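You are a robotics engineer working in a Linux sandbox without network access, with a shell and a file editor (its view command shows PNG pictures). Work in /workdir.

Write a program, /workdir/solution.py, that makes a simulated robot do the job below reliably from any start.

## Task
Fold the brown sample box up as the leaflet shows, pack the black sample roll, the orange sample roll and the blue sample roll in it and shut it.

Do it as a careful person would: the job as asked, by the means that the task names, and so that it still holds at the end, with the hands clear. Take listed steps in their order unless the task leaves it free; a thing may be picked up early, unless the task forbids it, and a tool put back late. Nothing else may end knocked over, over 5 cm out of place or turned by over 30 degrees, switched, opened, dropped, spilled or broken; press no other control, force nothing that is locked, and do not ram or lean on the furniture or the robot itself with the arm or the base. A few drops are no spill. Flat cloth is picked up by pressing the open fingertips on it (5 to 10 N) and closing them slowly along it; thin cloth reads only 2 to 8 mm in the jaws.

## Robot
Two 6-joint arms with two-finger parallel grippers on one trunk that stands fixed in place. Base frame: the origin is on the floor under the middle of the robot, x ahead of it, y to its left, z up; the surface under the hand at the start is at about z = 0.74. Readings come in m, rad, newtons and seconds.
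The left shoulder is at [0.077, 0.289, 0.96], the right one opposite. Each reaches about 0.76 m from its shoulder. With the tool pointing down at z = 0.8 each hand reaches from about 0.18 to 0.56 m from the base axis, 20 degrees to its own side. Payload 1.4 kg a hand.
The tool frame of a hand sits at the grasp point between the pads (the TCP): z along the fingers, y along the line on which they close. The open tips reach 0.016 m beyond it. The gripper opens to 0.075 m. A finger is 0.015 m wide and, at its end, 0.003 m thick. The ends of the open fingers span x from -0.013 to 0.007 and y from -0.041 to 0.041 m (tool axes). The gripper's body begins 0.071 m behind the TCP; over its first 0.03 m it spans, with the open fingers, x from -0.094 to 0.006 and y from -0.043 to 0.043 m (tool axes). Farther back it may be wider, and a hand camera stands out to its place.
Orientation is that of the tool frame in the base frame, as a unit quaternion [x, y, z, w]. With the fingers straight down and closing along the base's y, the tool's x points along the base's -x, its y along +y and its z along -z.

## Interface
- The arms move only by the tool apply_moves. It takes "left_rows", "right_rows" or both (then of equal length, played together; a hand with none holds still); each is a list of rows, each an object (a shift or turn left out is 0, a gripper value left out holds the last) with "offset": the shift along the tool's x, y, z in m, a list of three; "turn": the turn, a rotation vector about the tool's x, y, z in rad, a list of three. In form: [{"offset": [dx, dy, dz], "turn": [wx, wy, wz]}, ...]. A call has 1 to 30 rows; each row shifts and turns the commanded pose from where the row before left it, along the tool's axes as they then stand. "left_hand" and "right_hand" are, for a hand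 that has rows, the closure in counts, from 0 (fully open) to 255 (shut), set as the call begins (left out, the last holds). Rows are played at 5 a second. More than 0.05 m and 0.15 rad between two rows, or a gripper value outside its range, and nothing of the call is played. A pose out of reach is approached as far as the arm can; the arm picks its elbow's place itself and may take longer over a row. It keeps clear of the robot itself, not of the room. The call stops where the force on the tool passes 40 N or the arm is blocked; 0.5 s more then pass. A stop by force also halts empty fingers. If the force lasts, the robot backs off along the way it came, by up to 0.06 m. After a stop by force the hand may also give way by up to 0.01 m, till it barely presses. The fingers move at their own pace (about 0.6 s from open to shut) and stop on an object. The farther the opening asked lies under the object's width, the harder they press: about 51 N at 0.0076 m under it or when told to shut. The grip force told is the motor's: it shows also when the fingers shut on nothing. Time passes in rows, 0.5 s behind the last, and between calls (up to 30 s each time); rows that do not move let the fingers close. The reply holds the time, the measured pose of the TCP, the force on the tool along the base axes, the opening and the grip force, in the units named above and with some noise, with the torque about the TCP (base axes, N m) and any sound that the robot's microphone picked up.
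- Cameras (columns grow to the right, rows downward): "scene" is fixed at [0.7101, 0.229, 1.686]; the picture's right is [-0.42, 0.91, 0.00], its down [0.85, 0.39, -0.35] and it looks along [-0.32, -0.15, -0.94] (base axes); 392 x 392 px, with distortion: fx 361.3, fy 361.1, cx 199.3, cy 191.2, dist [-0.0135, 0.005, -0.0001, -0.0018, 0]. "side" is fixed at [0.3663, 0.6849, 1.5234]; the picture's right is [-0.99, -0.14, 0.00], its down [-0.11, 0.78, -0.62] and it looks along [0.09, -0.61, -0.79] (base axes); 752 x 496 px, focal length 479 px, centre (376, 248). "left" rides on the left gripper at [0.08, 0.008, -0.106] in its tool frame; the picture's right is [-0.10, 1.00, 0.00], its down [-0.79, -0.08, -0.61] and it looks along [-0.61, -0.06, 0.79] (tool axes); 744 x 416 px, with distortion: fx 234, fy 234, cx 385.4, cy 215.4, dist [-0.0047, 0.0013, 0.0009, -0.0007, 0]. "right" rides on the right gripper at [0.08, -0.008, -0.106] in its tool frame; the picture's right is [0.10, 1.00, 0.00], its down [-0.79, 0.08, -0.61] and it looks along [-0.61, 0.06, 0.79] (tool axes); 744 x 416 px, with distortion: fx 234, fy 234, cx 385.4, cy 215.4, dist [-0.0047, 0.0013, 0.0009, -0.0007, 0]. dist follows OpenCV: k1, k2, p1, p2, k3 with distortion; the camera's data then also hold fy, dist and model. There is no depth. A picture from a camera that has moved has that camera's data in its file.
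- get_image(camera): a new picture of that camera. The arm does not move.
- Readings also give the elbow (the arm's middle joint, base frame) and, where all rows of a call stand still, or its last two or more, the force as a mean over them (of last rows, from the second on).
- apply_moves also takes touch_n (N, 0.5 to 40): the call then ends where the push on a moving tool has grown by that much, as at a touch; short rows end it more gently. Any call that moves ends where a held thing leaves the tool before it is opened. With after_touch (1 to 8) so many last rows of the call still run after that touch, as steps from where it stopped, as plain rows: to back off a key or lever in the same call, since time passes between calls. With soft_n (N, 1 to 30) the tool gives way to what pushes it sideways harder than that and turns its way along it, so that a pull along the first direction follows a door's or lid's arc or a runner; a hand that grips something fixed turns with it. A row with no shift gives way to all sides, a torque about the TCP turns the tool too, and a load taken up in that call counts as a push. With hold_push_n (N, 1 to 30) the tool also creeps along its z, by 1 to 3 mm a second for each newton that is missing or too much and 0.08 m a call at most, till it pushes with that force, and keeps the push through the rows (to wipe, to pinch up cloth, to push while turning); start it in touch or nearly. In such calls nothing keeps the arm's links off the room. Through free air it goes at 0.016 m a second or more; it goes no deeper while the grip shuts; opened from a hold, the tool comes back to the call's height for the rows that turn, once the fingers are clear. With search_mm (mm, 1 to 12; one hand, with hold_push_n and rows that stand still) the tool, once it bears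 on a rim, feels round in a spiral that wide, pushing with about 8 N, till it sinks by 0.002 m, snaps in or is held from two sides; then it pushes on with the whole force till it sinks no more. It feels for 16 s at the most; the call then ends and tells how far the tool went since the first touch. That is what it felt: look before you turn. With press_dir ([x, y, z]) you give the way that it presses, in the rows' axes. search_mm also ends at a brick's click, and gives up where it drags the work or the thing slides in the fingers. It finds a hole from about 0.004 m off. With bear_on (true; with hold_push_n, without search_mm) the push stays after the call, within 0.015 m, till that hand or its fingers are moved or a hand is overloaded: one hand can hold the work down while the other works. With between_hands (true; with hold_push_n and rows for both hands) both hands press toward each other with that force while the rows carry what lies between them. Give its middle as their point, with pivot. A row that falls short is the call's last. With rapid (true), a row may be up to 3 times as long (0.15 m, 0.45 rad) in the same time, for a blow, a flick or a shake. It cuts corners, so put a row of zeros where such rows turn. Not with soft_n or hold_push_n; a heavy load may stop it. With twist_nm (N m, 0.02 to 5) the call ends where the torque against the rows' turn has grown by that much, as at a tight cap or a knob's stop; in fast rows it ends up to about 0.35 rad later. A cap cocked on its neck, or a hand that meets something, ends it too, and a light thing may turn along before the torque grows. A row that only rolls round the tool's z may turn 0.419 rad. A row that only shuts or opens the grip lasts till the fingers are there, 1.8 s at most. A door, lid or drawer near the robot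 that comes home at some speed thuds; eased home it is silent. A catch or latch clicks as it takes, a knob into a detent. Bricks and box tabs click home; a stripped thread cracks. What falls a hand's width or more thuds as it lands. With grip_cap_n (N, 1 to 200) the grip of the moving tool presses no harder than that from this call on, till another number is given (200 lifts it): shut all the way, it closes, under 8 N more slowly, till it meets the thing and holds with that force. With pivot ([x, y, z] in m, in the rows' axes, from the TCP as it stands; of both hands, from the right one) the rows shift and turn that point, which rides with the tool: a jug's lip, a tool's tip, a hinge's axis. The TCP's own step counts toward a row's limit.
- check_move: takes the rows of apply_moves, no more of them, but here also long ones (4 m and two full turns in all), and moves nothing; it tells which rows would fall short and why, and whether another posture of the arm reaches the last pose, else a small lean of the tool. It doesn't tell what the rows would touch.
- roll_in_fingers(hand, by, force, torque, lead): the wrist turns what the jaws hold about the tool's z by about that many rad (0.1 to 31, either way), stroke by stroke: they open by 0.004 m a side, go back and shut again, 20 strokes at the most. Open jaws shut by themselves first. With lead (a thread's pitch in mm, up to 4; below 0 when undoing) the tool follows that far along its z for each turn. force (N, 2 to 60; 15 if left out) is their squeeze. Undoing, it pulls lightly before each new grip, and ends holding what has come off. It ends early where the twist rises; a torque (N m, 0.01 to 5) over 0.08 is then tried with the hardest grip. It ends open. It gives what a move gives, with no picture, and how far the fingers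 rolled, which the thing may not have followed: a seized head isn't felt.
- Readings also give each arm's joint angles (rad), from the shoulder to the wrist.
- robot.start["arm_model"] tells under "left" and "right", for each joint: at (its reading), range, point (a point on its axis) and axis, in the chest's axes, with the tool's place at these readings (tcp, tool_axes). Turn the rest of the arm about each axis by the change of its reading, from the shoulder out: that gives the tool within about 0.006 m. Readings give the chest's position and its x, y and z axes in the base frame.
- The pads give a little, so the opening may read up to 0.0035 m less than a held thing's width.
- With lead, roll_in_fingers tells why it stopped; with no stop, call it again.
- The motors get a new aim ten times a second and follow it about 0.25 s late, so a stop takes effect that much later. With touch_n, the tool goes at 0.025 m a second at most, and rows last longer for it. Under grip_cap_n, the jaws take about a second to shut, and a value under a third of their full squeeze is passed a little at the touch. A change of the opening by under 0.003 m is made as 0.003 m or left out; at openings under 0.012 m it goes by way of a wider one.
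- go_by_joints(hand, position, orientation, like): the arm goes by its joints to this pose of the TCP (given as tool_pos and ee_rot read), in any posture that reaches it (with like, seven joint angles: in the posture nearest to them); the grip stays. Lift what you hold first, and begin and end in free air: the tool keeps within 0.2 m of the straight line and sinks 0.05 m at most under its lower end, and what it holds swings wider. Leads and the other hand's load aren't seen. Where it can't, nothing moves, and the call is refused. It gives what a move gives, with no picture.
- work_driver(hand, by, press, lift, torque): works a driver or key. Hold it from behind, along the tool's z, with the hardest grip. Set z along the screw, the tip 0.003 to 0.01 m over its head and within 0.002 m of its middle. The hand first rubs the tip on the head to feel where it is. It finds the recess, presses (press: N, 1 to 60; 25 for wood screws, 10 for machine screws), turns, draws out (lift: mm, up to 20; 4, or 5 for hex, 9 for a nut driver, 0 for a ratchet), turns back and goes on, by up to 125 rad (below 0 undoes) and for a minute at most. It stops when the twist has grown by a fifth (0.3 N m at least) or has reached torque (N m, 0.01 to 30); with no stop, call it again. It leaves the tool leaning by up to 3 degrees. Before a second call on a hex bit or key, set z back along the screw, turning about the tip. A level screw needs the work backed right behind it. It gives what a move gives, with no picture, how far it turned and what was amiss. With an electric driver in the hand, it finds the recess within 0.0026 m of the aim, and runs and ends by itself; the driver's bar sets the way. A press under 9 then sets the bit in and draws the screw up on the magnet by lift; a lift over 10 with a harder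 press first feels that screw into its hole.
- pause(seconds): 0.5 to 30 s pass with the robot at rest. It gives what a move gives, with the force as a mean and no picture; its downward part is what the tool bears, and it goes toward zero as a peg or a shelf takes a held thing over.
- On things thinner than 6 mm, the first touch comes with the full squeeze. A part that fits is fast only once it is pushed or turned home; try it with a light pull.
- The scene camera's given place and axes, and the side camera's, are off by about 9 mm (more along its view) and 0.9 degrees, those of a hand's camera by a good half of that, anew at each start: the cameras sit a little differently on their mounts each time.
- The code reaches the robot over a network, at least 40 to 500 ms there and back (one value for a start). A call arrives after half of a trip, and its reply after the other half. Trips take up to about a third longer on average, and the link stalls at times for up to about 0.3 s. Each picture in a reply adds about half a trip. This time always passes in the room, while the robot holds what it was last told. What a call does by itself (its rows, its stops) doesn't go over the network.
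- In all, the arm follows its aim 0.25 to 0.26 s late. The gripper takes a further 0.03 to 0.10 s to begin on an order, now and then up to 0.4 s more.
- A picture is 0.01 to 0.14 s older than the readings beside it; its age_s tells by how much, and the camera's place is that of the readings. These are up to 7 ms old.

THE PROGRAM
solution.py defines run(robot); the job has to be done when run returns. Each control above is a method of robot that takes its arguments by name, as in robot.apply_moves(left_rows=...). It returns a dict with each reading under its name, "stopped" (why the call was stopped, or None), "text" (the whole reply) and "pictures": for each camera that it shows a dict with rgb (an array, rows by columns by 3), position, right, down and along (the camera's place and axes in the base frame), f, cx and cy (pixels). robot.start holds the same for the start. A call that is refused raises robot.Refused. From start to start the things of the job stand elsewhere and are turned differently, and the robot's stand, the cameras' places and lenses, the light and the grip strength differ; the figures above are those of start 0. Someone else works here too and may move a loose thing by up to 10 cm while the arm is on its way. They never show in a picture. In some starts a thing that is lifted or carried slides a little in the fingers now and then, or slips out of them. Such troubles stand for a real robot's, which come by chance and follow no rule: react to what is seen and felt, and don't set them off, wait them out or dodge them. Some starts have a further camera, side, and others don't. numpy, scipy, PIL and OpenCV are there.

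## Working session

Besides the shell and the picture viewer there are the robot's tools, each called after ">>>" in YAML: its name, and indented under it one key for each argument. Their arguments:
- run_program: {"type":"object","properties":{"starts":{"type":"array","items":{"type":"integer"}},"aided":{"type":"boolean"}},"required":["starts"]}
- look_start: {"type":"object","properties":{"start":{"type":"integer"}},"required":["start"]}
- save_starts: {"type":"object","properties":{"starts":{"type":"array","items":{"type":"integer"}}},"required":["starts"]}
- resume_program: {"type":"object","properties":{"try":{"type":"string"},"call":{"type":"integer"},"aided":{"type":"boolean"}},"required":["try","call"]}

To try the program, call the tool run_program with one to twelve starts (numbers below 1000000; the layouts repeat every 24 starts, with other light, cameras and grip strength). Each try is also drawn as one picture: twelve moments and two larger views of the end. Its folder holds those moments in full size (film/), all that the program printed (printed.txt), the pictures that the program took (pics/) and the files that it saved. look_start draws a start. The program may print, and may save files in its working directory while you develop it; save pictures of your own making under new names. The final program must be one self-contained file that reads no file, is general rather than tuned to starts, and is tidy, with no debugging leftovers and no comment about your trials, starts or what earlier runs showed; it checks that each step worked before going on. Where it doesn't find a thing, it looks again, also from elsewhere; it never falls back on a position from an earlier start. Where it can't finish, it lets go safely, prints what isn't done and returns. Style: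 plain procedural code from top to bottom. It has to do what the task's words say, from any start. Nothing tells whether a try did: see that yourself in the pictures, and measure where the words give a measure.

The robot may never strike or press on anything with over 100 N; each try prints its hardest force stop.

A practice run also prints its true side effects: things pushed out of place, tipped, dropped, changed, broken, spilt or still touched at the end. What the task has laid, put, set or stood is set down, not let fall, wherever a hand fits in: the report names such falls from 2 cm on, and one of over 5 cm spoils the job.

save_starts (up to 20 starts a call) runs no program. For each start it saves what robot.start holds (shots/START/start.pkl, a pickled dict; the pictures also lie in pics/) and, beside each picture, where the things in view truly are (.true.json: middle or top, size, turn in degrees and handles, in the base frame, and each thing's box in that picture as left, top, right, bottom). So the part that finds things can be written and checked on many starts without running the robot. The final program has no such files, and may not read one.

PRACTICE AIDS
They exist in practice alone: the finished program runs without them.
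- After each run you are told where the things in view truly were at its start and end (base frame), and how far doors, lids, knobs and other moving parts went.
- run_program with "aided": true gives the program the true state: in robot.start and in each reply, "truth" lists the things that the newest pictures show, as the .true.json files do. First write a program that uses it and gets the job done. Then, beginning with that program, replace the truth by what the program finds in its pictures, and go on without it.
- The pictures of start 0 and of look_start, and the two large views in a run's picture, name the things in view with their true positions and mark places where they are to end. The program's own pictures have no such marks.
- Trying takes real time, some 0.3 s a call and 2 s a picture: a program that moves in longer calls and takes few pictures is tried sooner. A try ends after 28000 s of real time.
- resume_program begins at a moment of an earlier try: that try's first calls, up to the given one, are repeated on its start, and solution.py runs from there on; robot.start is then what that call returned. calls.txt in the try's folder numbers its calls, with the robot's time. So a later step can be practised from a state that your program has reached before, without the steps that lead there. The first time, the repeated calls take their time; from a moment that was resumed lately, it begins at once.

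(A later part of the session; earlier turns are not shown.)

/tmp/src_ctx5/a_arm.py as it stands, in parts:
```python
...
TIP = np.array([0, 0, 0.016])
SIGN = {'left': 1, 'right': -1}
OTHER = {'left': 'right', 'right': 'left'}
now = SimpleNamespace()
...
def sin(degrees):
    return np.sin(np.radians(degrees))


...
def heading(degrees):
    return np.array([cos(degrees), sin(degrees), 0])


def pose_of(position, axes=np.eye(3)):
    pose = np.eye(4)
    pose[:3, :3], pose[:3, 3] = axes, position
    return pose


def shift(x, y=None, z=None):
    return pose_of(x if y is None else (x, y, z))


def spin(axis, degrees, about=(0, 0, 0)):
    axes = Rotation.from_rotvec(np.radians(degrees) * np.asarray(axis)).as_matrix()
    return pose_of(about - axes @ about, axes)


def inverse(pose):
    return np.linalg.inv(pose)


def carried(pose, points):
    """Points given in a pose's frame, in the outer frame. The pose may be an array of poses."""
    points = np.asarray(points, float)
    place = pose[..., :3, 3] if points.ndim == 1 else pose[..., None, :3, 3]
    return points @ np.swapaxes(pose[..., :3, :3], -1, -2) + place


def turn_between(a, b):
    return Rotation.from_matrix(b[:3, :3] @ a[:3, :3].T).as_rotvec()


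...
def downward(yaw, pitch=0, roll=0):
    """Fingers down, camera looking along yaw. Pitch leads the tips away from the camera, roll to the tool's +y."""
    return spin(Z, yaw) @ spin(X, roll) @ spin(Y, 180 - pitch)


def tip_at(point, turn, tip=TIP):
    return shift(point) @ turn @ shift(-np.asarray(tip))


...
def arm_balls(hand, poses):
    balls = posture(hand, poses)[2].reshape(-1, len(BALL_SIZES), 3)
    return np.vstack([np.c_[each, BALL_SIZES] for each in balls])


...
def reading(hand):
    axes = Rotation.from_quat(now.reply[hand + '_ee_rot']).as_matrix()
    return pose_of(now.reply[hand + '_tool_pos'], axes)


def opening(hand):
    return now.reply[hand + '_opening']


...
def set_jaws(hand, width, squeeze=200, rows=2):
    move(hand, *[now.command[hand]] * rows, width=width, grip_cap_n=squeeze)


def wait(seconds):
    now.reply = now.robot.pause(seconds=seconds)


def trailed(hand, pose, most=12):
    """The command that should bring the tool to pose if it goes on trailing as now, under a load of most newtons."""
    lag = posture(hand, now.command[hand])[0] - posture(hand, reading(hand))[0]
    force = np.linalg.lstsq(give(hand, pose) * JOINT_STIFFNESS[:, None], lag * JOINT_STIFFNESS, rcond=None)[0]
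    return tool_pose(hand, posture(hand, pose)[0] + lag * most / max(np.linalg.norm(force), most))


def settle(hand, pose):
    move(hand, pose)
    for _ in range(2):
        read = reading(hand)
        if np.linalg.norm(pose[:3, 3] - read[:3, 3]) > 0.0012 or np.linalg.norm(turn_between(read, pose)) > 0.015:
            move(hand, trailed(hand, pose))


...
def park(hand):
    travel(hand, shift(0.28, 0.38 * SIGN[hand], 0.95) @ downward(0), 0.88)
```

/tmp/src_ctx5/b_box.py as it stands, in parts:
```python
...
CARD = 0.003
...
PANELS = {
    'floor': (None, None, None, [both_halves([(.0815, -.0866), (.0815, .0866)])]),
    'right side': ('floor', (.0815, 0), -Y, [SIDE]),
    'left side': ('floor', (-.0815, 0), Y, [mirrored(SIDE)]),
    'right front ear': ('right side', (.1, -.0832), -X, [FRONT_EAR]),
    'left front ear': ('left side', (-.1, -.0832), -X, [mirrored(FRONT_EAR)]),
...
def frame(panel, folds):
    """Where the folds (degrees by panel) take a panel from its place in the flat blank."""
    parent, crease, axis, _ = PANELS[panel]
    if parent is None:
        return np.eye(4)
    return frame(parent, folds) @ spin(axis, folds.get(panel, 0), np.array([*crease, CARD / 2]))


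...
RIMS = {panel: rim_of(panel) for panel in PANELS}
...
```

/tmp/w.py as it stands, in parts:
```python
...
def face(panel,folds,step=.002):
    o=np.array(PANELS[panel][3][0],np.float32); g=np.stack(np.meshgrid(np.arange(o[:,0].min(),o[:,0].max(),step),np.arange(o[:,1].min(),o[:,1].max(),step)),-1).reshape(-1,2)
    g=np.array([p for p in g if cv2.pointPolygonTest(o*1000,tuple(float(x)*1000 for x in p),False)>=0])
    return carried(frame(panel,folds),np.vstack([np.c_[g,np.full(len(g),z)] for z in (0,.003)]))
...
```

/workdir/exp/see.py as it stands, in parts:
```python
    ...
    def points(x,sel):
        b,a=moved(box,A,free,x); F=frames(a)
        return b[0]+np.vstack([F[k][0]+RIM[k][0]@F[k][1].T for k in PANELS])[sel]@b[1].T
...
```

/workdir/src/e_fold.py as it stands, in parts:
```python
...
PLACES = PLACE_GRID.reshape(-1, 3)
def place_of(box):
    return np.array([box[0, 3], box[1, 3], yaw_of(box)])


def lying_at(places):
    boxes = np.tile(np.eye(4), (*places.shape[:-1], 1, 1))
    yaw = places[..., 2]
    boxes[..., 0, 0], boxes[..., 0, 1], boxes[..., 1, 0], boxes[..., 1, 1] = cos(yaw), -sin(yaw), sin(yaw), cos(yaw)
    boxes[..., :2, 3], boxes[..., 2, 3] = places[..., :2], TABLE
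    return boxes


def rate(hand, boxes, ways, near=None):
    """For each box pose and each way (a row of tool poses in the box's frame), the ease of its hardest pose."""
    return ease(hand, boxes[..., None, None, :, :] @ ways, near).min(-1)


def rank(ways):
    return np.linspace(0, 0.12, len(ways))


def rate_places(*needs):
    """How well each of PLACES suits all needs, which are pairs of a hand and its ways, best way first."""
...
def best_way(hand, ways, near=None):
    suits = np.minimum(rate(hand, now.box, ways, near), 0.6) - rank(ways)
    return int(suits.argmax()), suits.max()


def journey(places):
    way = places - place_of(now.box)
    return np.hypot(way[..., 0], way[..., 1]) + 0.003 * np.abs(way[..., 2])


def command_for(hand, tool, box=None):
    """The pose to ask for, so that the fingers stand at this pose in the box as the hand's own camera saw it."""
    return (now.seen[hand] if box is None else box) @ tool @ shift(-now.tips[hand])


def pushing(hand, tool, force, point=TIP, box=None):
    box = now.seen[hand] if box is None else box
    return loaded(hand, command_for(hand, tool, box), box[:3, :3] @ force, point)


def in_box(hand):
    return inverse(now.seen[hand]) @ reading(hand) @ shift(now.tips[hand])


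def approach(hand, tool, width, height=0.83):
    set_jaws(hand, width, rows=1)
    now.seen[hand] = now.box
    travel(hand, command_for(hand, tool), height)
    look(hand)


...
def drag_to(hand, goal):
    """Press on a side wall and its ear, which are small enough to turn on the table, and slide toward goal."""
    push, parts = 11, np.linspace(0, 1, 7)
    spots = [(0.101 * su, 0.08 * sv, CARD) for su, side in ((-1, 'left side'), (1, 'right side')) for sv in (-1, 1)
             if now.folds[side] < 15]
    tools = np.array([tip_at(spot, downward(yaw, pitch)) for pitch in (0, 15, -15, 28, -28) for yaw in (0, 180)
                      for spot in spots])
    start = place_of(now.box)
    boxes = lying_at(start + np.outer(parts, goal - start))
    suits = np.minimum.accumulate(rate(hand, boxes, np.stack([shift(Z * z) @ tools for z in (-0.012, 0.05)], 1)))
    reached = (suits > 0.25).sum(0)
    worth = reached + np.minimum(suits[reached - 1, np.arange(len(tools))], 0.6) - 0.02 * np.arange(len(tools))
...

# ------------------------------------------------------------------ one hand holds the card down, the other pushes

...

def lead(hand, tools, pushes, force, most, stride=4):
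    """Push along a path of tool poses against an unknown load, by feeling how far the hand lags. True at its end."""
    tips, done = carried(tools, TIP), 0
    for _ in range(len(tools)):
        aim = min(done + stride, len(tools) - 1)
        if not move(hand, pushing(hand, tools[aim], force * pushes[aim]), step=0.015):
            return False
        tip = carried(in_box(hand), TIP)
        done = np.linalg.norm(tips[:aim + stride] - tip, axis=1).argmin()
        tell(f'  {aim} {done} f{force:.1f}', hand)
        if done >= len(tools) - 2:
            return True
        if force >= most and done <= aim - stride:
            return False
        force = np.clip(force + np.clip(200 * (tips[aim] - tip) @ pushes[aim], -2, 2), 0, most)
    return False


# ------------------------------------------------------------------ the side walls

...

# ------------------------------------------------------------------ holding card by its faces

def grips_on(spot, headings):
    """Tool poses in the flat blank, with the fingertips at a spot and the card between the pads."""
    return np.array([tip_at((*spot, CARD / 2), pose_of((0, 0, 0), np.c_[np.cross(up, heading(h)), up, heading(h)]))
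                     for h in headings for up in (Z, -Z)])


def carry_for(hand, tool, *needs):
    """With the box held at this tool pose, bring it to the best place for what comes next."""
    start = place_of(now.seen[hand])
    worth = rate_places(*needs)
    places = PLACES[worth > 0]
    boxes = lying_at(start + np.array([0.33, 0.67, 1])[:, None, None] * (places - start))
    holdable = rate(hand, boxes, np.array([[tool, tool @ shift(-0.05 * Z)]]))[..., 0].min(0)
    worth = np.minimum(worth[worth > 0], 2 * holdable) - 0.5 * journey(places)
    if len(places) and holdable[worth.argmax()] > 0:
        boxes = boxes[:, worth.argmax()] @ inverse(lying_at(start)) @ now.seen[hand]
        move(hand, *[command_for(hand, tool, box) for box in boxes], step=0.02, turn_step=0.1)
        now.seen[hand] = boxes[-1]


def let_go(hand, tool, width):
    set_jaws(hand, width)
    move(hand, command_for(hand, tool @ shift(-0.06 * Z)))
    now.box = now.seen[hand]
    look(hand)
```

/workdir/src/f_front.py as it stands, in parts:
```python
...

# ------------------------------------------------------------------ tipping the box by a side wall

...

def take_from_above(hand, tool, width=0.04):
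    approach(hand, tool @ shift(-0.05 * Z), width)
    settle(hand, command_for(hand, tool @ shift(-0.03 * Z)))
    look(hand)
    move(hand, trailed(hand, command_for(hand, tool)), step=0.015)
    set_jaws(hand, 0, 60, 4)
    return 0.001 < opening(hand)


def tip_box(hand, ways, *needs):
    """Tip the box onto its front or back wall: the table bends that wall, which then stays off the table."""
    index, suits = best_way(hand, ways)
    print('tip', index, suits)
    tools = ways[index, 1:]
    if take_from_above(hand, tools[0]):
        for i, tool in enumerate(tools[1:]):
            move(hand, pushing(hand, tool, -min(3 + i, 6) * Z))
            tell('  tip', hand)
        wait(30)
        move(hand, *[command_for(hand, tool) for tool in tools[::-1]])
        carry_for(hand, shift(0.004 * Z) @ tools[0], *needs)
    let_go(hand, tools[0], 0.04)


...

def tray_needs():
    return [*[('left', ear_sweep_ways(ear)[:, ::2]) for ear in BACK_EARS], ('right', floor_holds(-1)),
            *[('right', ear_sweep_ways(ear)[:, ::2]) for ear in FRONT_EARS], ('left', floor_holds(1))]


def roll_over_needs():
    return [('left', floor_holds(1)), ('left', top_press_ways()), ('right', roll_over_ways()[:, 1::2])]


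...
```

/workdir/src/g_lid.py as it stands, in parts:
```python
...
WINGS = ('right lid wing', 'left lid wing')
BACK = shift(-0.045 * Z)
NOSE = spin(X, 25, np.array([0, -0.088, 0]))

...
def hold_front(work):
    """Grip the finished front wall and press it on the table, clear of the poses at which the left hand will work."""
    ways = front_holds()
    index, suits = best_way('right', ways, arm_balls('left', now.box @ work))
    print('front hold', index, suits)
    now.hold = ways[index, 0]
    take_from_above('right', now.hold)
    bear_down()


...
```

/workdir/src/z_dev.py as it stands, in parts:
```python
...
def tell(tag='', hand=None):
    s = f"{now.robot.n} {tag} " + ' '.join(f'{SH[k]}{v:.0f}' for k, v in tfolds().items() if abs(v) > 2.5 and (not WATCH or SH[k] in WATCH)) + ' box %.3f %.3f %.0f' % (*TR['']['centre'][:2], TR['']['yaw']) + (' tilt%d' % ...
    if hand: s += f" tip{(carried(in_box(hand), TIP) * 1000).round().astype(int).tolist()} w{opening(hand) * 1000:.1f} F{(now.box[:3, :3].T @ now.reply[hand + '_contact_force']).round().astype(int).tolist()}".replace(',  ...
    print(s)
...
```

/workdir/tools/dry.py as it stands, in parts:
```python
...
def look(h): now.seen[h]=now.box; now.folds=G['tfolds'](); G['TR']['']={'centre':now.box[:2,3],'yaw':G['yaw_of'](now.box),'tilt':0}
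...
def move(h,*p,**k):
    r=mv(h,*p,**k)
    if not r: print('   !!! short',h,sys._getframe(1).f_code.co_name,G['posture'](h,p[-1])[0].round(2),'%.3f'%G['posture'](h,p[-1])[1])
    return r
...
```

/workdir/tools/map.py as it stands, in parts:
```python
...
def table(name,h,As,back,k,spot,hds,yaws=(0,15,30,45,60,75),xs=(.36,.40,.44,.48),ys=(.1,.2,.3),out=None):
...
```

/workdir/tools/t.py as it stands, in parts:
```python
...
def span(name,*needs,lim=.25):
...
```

```bash
cd /workdir && cp -r src /tmp/src_ctx7a && python3 - <<'E'
s=open('src/b_box.py').read()
s+='''

def face_of(panel):
    """Points on a panel's rim and all over its face."""
    outline = np.float32(PANELS[panel][3][0])
    grid = [(u, v, CARD / 2) for u in np.arange(-0.12, 0.12, 0.012) for v in np.arange(-0.18, 0.32, 0.012)
            if cv2.pointPolygonTest(outline, (u, v), False) > 0]
    return np.vstack([RIMS[panel][0][::3], *grid])


FACES = {panel: face_of(panel) for panel in PANELS}


def surface(folds, panels=PANELS):
    return np.vstack([carried(frame(panel, folds), FACES[panel]) for panel in panels])
'''
open('src/b_box.py','w').write(s)
s=open('src/e_fold.py').read()
a=s.index("# ------------------------------------------------------------------ one hand holds the card down"); b=s.index("def lead(")
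c=s.index("# ------------------------------------------------------------------ the side walls")
s=s[:a]+'''# ------------------------------------------------------------------ holding the card down, and pushing it

def clearance(tools, width, points):
    """Least gap between the gripper, at each of these poses, and the points."""
    x, y, z = np.moveaxis(carried(inverse(tools), points), -1, 0)
    y, up = np.abs(y) - width / 2, TIP[2] - z
    back = 0.0025 + np.maximum(0.18 * up, 0.43 * up - 0.0075)
    finger = np.max([x - 0.007, (-0.005 - up - x) * 0.7, -0.052 - x, -y, y - back, -up, up - 0.09], 0)
    body = np.max([x - 0.008, -0.094 - x, y + width / 2 - 0.045, 0.083 - up], 0)
    camera = np.max([x - 0.1, -x, y + width / 2 - 0.025, 0.1 - up, up - 0.15], 0)
    return np.min([finger, body, camera], 0).min(-1)


def leaning(yaw, toward, lean):
    """Fingers down, then the wrist leant toward a heading."""
    return spin(heading(toward + 90), lean) @ downward(yaw)


def hold_ways(u, v, headings, leans=(20, 30, 10)):
    """Ways to stand the shut fingers on a spot of the card, leaning out toward one of the headings."""
    tools = np.array([tip_at((u, v, CARD), leaning(yaw, toward, lean))
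                      for toward in headings for lean in leans for yaw in range(0, 360, 30)])
    return np.stack([shift(Z * z) @ tools for z in (0, 0.06, -0.015)], 1)


def hold_down(hand, ways, work, force):
    """Press the card on the table, clear of the poses at which the other hand will work."""
    index, suits = best_way(hand, ways, arm_balls(OTHER[hand], now.box @ work))
    print('hold', index, suits)
    approach(hand, ways[index, 1], 0)
    settle(hand, command_for(hand, shift(0.012 * Z) @ ways[index, 0]))
    move(hand, pushing(hand, ways[index, 0], force * Z), pushing(hand, ways[index, 0], force), step=0.012)


'''+s[b:c]+'''# ------------------------------------------------------------------ holding card by its faces

BACK = shift(-0.045 * Z)
OVERBENT = 149


def grips_on(spot, headings):
    """Tool poses in the flat blank, with the fingertips at a spot and the card between the pads."""
    return np.array([tip_at((*spot, CARD / 2), pose_of((0, 0, 0), np.c_[np.cross(up, heading(h)), up, heading(h)]))
                     for h in headings for up in (Z, -Z)])


def rest_after(angle):
    """Where a crease springs back to when it has been kept at this angle for a while."""
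    return 0.61 * angle - 2


def turning(panel, grips, first, last):
    """For each grip: backed off, then leading the panel from first to last and back to its rest, and backed off."""
    frames = np.array([frame(panel, {**now.folds, panel: angle})
                       for angle in (*np.linspace(first, last, 6), 0.8 * last, rest_after(last))])
    tools = frames @ grips[:, None]
    return np.concatenate([tools[:, :1] @ BACK, tools, tools[:, -1:] @ BACK], 1)


def take(hand, tool, width=0.03):
    approach(hand, tool @ BACK, width)
    settle(hand, command_for(hand, tool @ shift(-0.03 * Z)))
    look(hand)
    move(hand, trailed(hand, command_for(hand, tool)), step=0.015)
    set_jaws(hand, 0, 60, 4)
    return opening(hand) > 0.001


def carry_for(hand, tool, *needs):
    """With the box held at this tool pose, bring it to the best place for what comes next."""
    start = place_of(now.seen[hand])
    worth = rate_places(*needs)
    places = PLACES[worth > 0]
    boxes = lying_at(start + np.array([0.33, 0.67, 1])[:, None, None] * (places - start))
    holdable = rate(hand, boxes, np.array([[tool, tool @ BACK]]))[..., 0].min(0)
    worth = np.minimum(worth[worth > 0], 2 * holdable) - 0.5 * journey(places)
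    if len(places) and holdable[worth.argmax()] > 0:
        print('carry', places[worth.argmax()], worth.max())
        boxes = boxes[:, worth.argmax()] @ inverse(lying_at(start)) @ now.seen[hand]
        move(hand, *[command_for(hand, shift(0.003 * Z) @ tool, box) for box in boxes], command_for(hand, tool, boxes[-1]),
             step=0.02, turn_step=0.1)
        now.box, now.seen[hand] = boxes[-1] @ inverse(now.seen[hand]) @ now.box, boxes[-1]


def overbend(hand, way, seconds=25):
    """Lead a held panel along its way, keep it a while at the farthest, and bring it back to its rest."""
    for tool in way[2:-3]:
        move(hand, command_for(hand, tool)); tell('  ', hand)
    settle(hand, command_for(hand, way[-4])); tell('  settled', hand)
    wait(seconds)
    move(hand, *[command_for(hand, tool) for tool in way[-3:-1]])


def let_go(hand, tool, width=0.025):
    set_jaws(hand, width)
    move(hand, command_for(hand, tool @ BACK))
    look(hand)


# ------------------------------------------------------------------ the side walls

SIDES = ('right side', 'left side')
WIDE = 0.034


def heaved(angle):
    """The blank, turned up about the crease of its left side wall."""
    return inverse(frame('left side', {'left side': angle}))


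def edge_pad(angle, yaw, lean, pitch, up=0.0, out=0.0):
    """Open jaws, leant out over the right side wall; the outer pad meets its cut edge, so far up from the tip."""
    spot = carried(heaved(angle), (0.1198 + out, 0.02, 0.0005))
    return tip_at(spot, spin(Y, lean) @ downward(yaw, pitch), TIP - up * Z - Y * sin(yaw) * WIDE / 2)


HEAVES = [(lean, yaw, pitch) for lean in (20, 12) for yaw, pitch in ((-90, 12), (-90, 0), (-90, 24), (90, -12), (90, -24))]
NUDGE, HEAVE = np.array([0, 4, 10, 16, 22, 28]), np.array([3.5, 8, 15, 25, 35, 45, 55, 64])


def heave_ways():
    """Above the edge; pressing on it while the blank is nudged up; under it while the blank is heaved up."""
    return np.array([[shift(0.012, 0, 0.05) @ edge_pad(0, yaw, lean, pitch),
                      *[edge_pad(angle, yaw, 12 - 0.3 * angle, pitch) for angle in NUDGE],
                      *[edge_pad(angle, yaw, lean, pitch, np.interp(angle, (4, 50), (0.012, 0.017))) for angle in HEAVE]]
                     for lean, yaw, pitch in HEAVES])


def clamp_ways():
    ways = hold_ways(-0.094, -0.03, (-135, -110, -160))
    lifted = np.vstack([carried(heaved(angle), surface({}, ['floor', 'front wall', 'inner wall'])) for angle in (35, 70)])
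    return ways[clearance(ways[:, 0], 0, lifted) > 0.004]


def heave_needs():
    return [('left', heave_ways()[:, ::2]), ('right', clamp_ways())]


def nudge_blank(above, tools):
    """Friction on the cut edge lifts the blank far enough for the crease to keep it a little off the table."""
    approach('left', above, WIDE, 0.8)
    settle('left', command_for('left', shift(0.01, 0, 0.008) @ tools[0]))
    look('left')
    move('left', *[pushing('left', tools[0], force) for force in (-4 * Z, -7 * X - 3 * Z)], step=0.012)
    up = [pushing('left', tool, heaved(angle)[:3, :3] @ (Z - 7 * X)) for tool, angle in zip(tools, NUDGE)]
    move('left', *up, step=0.025); tell('  nudged', 'left')
    move('left', *up[:1:-1], command_for('left', shift(0.02 * X) @ tools[2]), step=0.02); tell('  back', 'left')


def take_right_side():
    """Clamp the left side wall and heave the blank up by its other edge, which ends between the fingers."""
    ways = heave_ways()
    index, suits = best_way('left', ways)
    print('heave', index, suits)
    above, nudges, heaves = np.split(ways[index], [1, 1 + len(NUDGE)])
    hold_down('right', clamp_ways(), ways[index], -20 * Z + 3 * X)
    nudge_blank(above[0], nudges)
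    move('left', command_for('left', shift(0.02, 0, 0.006) @ heaves[0]))
    move('left', pushing('left', shift(0.016 * X) @ heaves[0], -2 * Z), step=0.012); tell('  low', 'left')
    for tool, angle in zip(heaves, HEAVE):
        move('left', pushing('left', tool, heaved(angle)[:3, :3] @ (Z - np.interp(angle, (15, 55), (4, 0)) * X)), step=0.015)
        tell(f'  {angle}', 'left')
    set_jaws('left', 0, 60, 4); tell('  shut', 'left')
    grip = grips_on((0.103, 0.02), [180 - HEAVES[index][2] * sin(HEAVES[index][1])])[int(HEAVES[index][1] > 0)]
    lower = [heaved(angle) @ frame('right side', {'right side': fold}) @ grip for angle, fold in ((68, 8), (40, 38), (20, 60), (0, 82))]
    move('left', command_for('left', lower[0]))
    wait(15); tell('  held', 'left')
    move('left', command_for('left', lower[1])); tell('  ', 'left')
    move('right', reading('right'), command_for('right', shift(-0.01, -0.03, 0.06) @ in_box('right')))
    park('right')
    move('left', *[command_for('left', tool) for tool in lower[2:]])
    look('left')
    return grip


def side_grips(side):
    su = np.sign(PANELS[side][1][0])
    return np.vstack([grips_on((0.102 * su, v), [90 + 90 * su + slant]) for slant in (0, 15, -15, 30, -30) for v in (0, -0.04)])


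def side_takes(side):
    return turning(side, side_grips(side), min(now.folds[side] + 12, 90), 90)[:, [0, 1, 3, 6]]


def fold_held_side(side, grip, last, *needs):
    way = turning(side, grip[None], 90, last)[0]
    carry_for('left', way[1], ('left', way[None, 1:]))
    overbend('left', shift(-0.003 * Z) @ way)
    carry_for('left', way[-2], *needs)
    let_go('left', way[-2])


def fold_side(side, last, *needs):
    takes, turns = side_takes(side), turning(side, side_grips(side), 90, last)[:, [1, 4, 6]]
    suits = np.minimum(rate('left', now.box, takes), 0.4) - rank(takes)
    for i in np.argsort(-suits)[:6]:
        suits[i] += 1 + min(rate_places(('left', turns[i:i + 1])).max(), 0.4)
    index = suits.argmax()
    print('side', index, suits.max())
    if take('left', takes[index, 1]):
        move('left', *[command_for('left', tool) for tool in takes[index, 2:]])
        look('left')
        fold_held_side(side, side_grips(side)[index], last, *needs)


# ------------------------------------------------------------------ the ears

BACK_EARS, FRONT_EARS = ('left back ear', 'right back ear'), ('left front ear', 'right front ear')


def floor_holds(away):
    return hold_ways(0, 0.025 * away, 90 * away + np.array([0, 30, -30]), (30, 18, 40))


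def ear_ways(ear, last):
    su, sv = np.sign(PANELS[ear][1])
    grips = grips_on((0.101 * su, 0.112 * sv), 90 + 90 * su + su * sv * np.array([0, 12, -10]))
    return turning(ear, grips, now.folds[ear] + 5, last)


def fold_ear(hand, ear, aim):
    near = arm_balls(OTHER[hand], reading(OTHER[hand]))
    for last in (aim, 125, 100, 75):
        index, suits = best_way(hand, ear_ways(ear, last), near)
        if suits > 0.1:
            break
    print('ear', last, index, suits)
    way = ear_ways(ear, last)[index]
    if take(hand, way[1]):
        overbend(hand, way, 25 if last == aim else 0.5)
    let_go(hand, way[-2])
'''
open('src/e_fold.py','w').write(s)
s=open('src/f_front.py').read()
s='\n\n'+s[s.index("# ------------------------------------------------------------------ tipping"):]
a=s.index("def take_from_above"); b=s.index("def tip_box"); s=s[:a]+s[b:]
s=s.replace("take_from_above","take")
a=s.index("def tray_needs"); b=s.index("def roll_over_needs")
s=s[:a]+'''def ear_needs(hand, ears):
    return [*[(hand, ear_ways(ear, OVERBENT)[:, [0, 3, 6]]) for ear in ears], (OTHER[hand], floor_holds(-SIGN[hand]))]


'''+s[b:]
open('src/f_front.py','w').write(s)
s=open('src/g_lid.py').read()
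s=s.replace("take_from_above","take").replace("BACK = shift(-0.045 * Z)\n","")
open('src/g_lid.py','w').write(s)
E
cat > /tmp/q.py <<'E'
exec(open('/workdir/tools/t.py').read())
now.folds={k:0 for k in PANELS}
for i,(lean,yaw,pitch) in enumerate(HEAVES[:5]):
    grip = grips_on((0.103, 0.02), [180 - pitch * sin(yaw)])[int(yaw > 0)]
    a=heaved(64)@frame('right side',{'right side':6})@grip; b=heave_ways()[i,-1]; print(np.degrees(turn_between(a,b)).round(),(a-b)[:3,3]*1000)
print(len(clamp_ways()))
span('heave',*heave_needs(),lim=.2)
now.folds.update({'left side':36,'right side':88})
span('LS take',('left',side_takes('left side')),lim=.2)
now.folds.update({'left side':88})
span('back ears',*ear_needs('left',BACK_EARS),lim=.2)
span('front ears',*ear_needs('right',FRONT_EARS),lim=.2)
E
python3 /tmp/q.py
```

```text
[ -60.  -37. -165.] [11.327  3.534 -3.971]
[ -62.   -0. -169.] [11.454 -0.    -3.622]
[ -56.  -73. -155.] [10.951  6.915 -5.003]
[ 60.  37. 165.] [11.327  3.534 -3.971]
[ 56.  73. 155.] [10.951  6.915 -5.003]
32
heave n=1544   x: 0.34 0.365 0.39 0.415 0.44 0.465 0.49 0.515
  y-0.04  30:55   15:55   20:55   30:55   35:55   45:55   55:55     .    
  y0.01  30:55    5:55   15:55   25:55   30:55   40:55   45:55   55:55  
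  y0.06  30:55  -10:55   10:55   20:55   25:55   35:55   45:55   50:55  
  y0.11  30:55  -10:55   -5:55   15:55   25:55   35:55   40:55   50:55  
  y0.16  30:55  -10:55   -5:55    5:55   25:55   35:55   40:55   50:55  
  y0.21  30:55    0:55    0:55    5:55   15:55   35:55   45:55   50:55  
  y0.26  30:55   10:55    5:55   10:55   20:55   40:55   45:55   55:55  
LS take n=2082   x: 0.34 0.365 0.39 0.415 0.44 0.465 0.49 0.515
  y-0.04    .       .       .    -40:-35 -40:-20  15:50  -40:50  -40:45  
  y0.01    .       .       .    -40:-35  25:55    5:55  -40:55  -40:55  
  y0.06    .       .       .     45:55   20:55  -40:55  -40:55  -40:55  
  y0.11    .       .       .     40:55   10:55  -40:55  -40:55  -40:55  
  y0.16    .       .     50:55   30:55   10:55  -40:55  -40:55  -40:55  
  y0.21    .       .     45:55   25:55   10:55  -40:55  -40:55  -40:55  
  y0.26    .     55:55   45:55   25:55   10:55  -40:55  -40:55  -40:55  
back ears n=1276   x: 0.34 0.365 0.39 0.415 0.44 0.465 0.49 0.515
  y-0.04 -30:-10 -20:-10 -10:-10    .       .       .       .       .    
  y0.01 -40:-5  -30:-5  -20:0   -10:0      .       .       .       .    
  y0.06 -40:-5  -40:5   -30:5   -15:5    -5:5     5:10     .       .    
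  y0.11 -40:-5  -40:5   -40:15  -25:15  -10:15    0:15   10:15     .    
  y0.16 -40:-5  -40:5   -40:15  -40:20  -15:20    0:20   10:20   20:20  
  y0.21 -40:-5  -40:5   -40:15  -35:25  -25:30    0:30   10:20     .    
  y0.26 -30:-5  -30:5   -30:15  -25:25  -25:20    0:10     .       .    
front ears n=264   x: 0.34 0.365 0.39 0.415 0.44 0.465 0.49 0.515
  y-0.04   5:55   -5:45   -5:25   -5:15   -5:5    -5:-5     .       .    
  y0.01   5:35    5:25    5:20    0:10     .       .       .       .    
  y0.06  10:25   10:15     .       .       .       .       .       .    
```

```bash
cd /workdir; ls; ls src exp tools; wc -l src/*.py; cat mk
```

```text
__pycache__
exp
log.pkl
mk
pics
runs
shots
solution.py
src
start0
tools
v
exp:
e1.py
e2.py
e3.py
e4.py
e5.py
e6.py
e7.py
f1.py
f2.py
f3.py
fold.py
g1.py
h1.py
h2.py
h3.py
h4.py
h5.py
hand.py
lib.py
see.py
side.py
turn.py
two.py

src:
a_arm.py
b_box.py
e_fold.py
f_front.py
g_lid.py
z_dev.py

tools:
L.py
N.py
cam.py
dry.py
geom.py
kin.py
kin0.py
lg.py
map.py
mont.py
poses.json
probe.py
r2.py
reachC.py
rect.py
summ.py
t.py
top.py
true.py
  269 src/a_arm.py
   85 src/b_box.py
  373 src/e_fold.py
  135 src/f_front.py
  185 src/g_lid.py
   56 src/z_dev.py
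 1103 total
#!/usr/bin/env python3
# ./mk EXP [RUN MARK [CALL]]
import sys,glob,base64,pickle
src=''.join(open(f).read() for f in sorted(glob.glob('/workdir/src/[a-y]_*.py')))
st=''
if len(sys.argv)>2:
    a=sys.argv[2].split(':'); d=glob.glob(f'/workdir/runs/{int(a[0]):03d}_'+('start'+a[1] if a[1:] else '*'))[0]; n,now,TR=pickle.load(open(f'{d}/state_{sys.argv[3]}.pkl','rb'))
    if len(sys.argv)>4:
        f=open(d+'/log.pkl','rb'); n=int(sys.argv[4])
        while True:
            e=pickle.load(f)
            if e[0]==n: now['command'],TR=e[3],e[4]; break
    st=base64.b64encode(pickle.dumps((n,now,TR))).decode(); print('resume',d.split('/')[-1],n)
src+='\nOLDSRC=%r\nSTATE=%r\n'%(open('/workdir/exp/lib.py').read()+open('/workdir/exp/see.py').read(),st)+open('/workdir/src/z_dev.py').read()+open(f'/workdir/exp/{sys.argv[1]}.py').read()
compile(src,'s','exec'); open('/workdir/solution.py','w').write(src)
```

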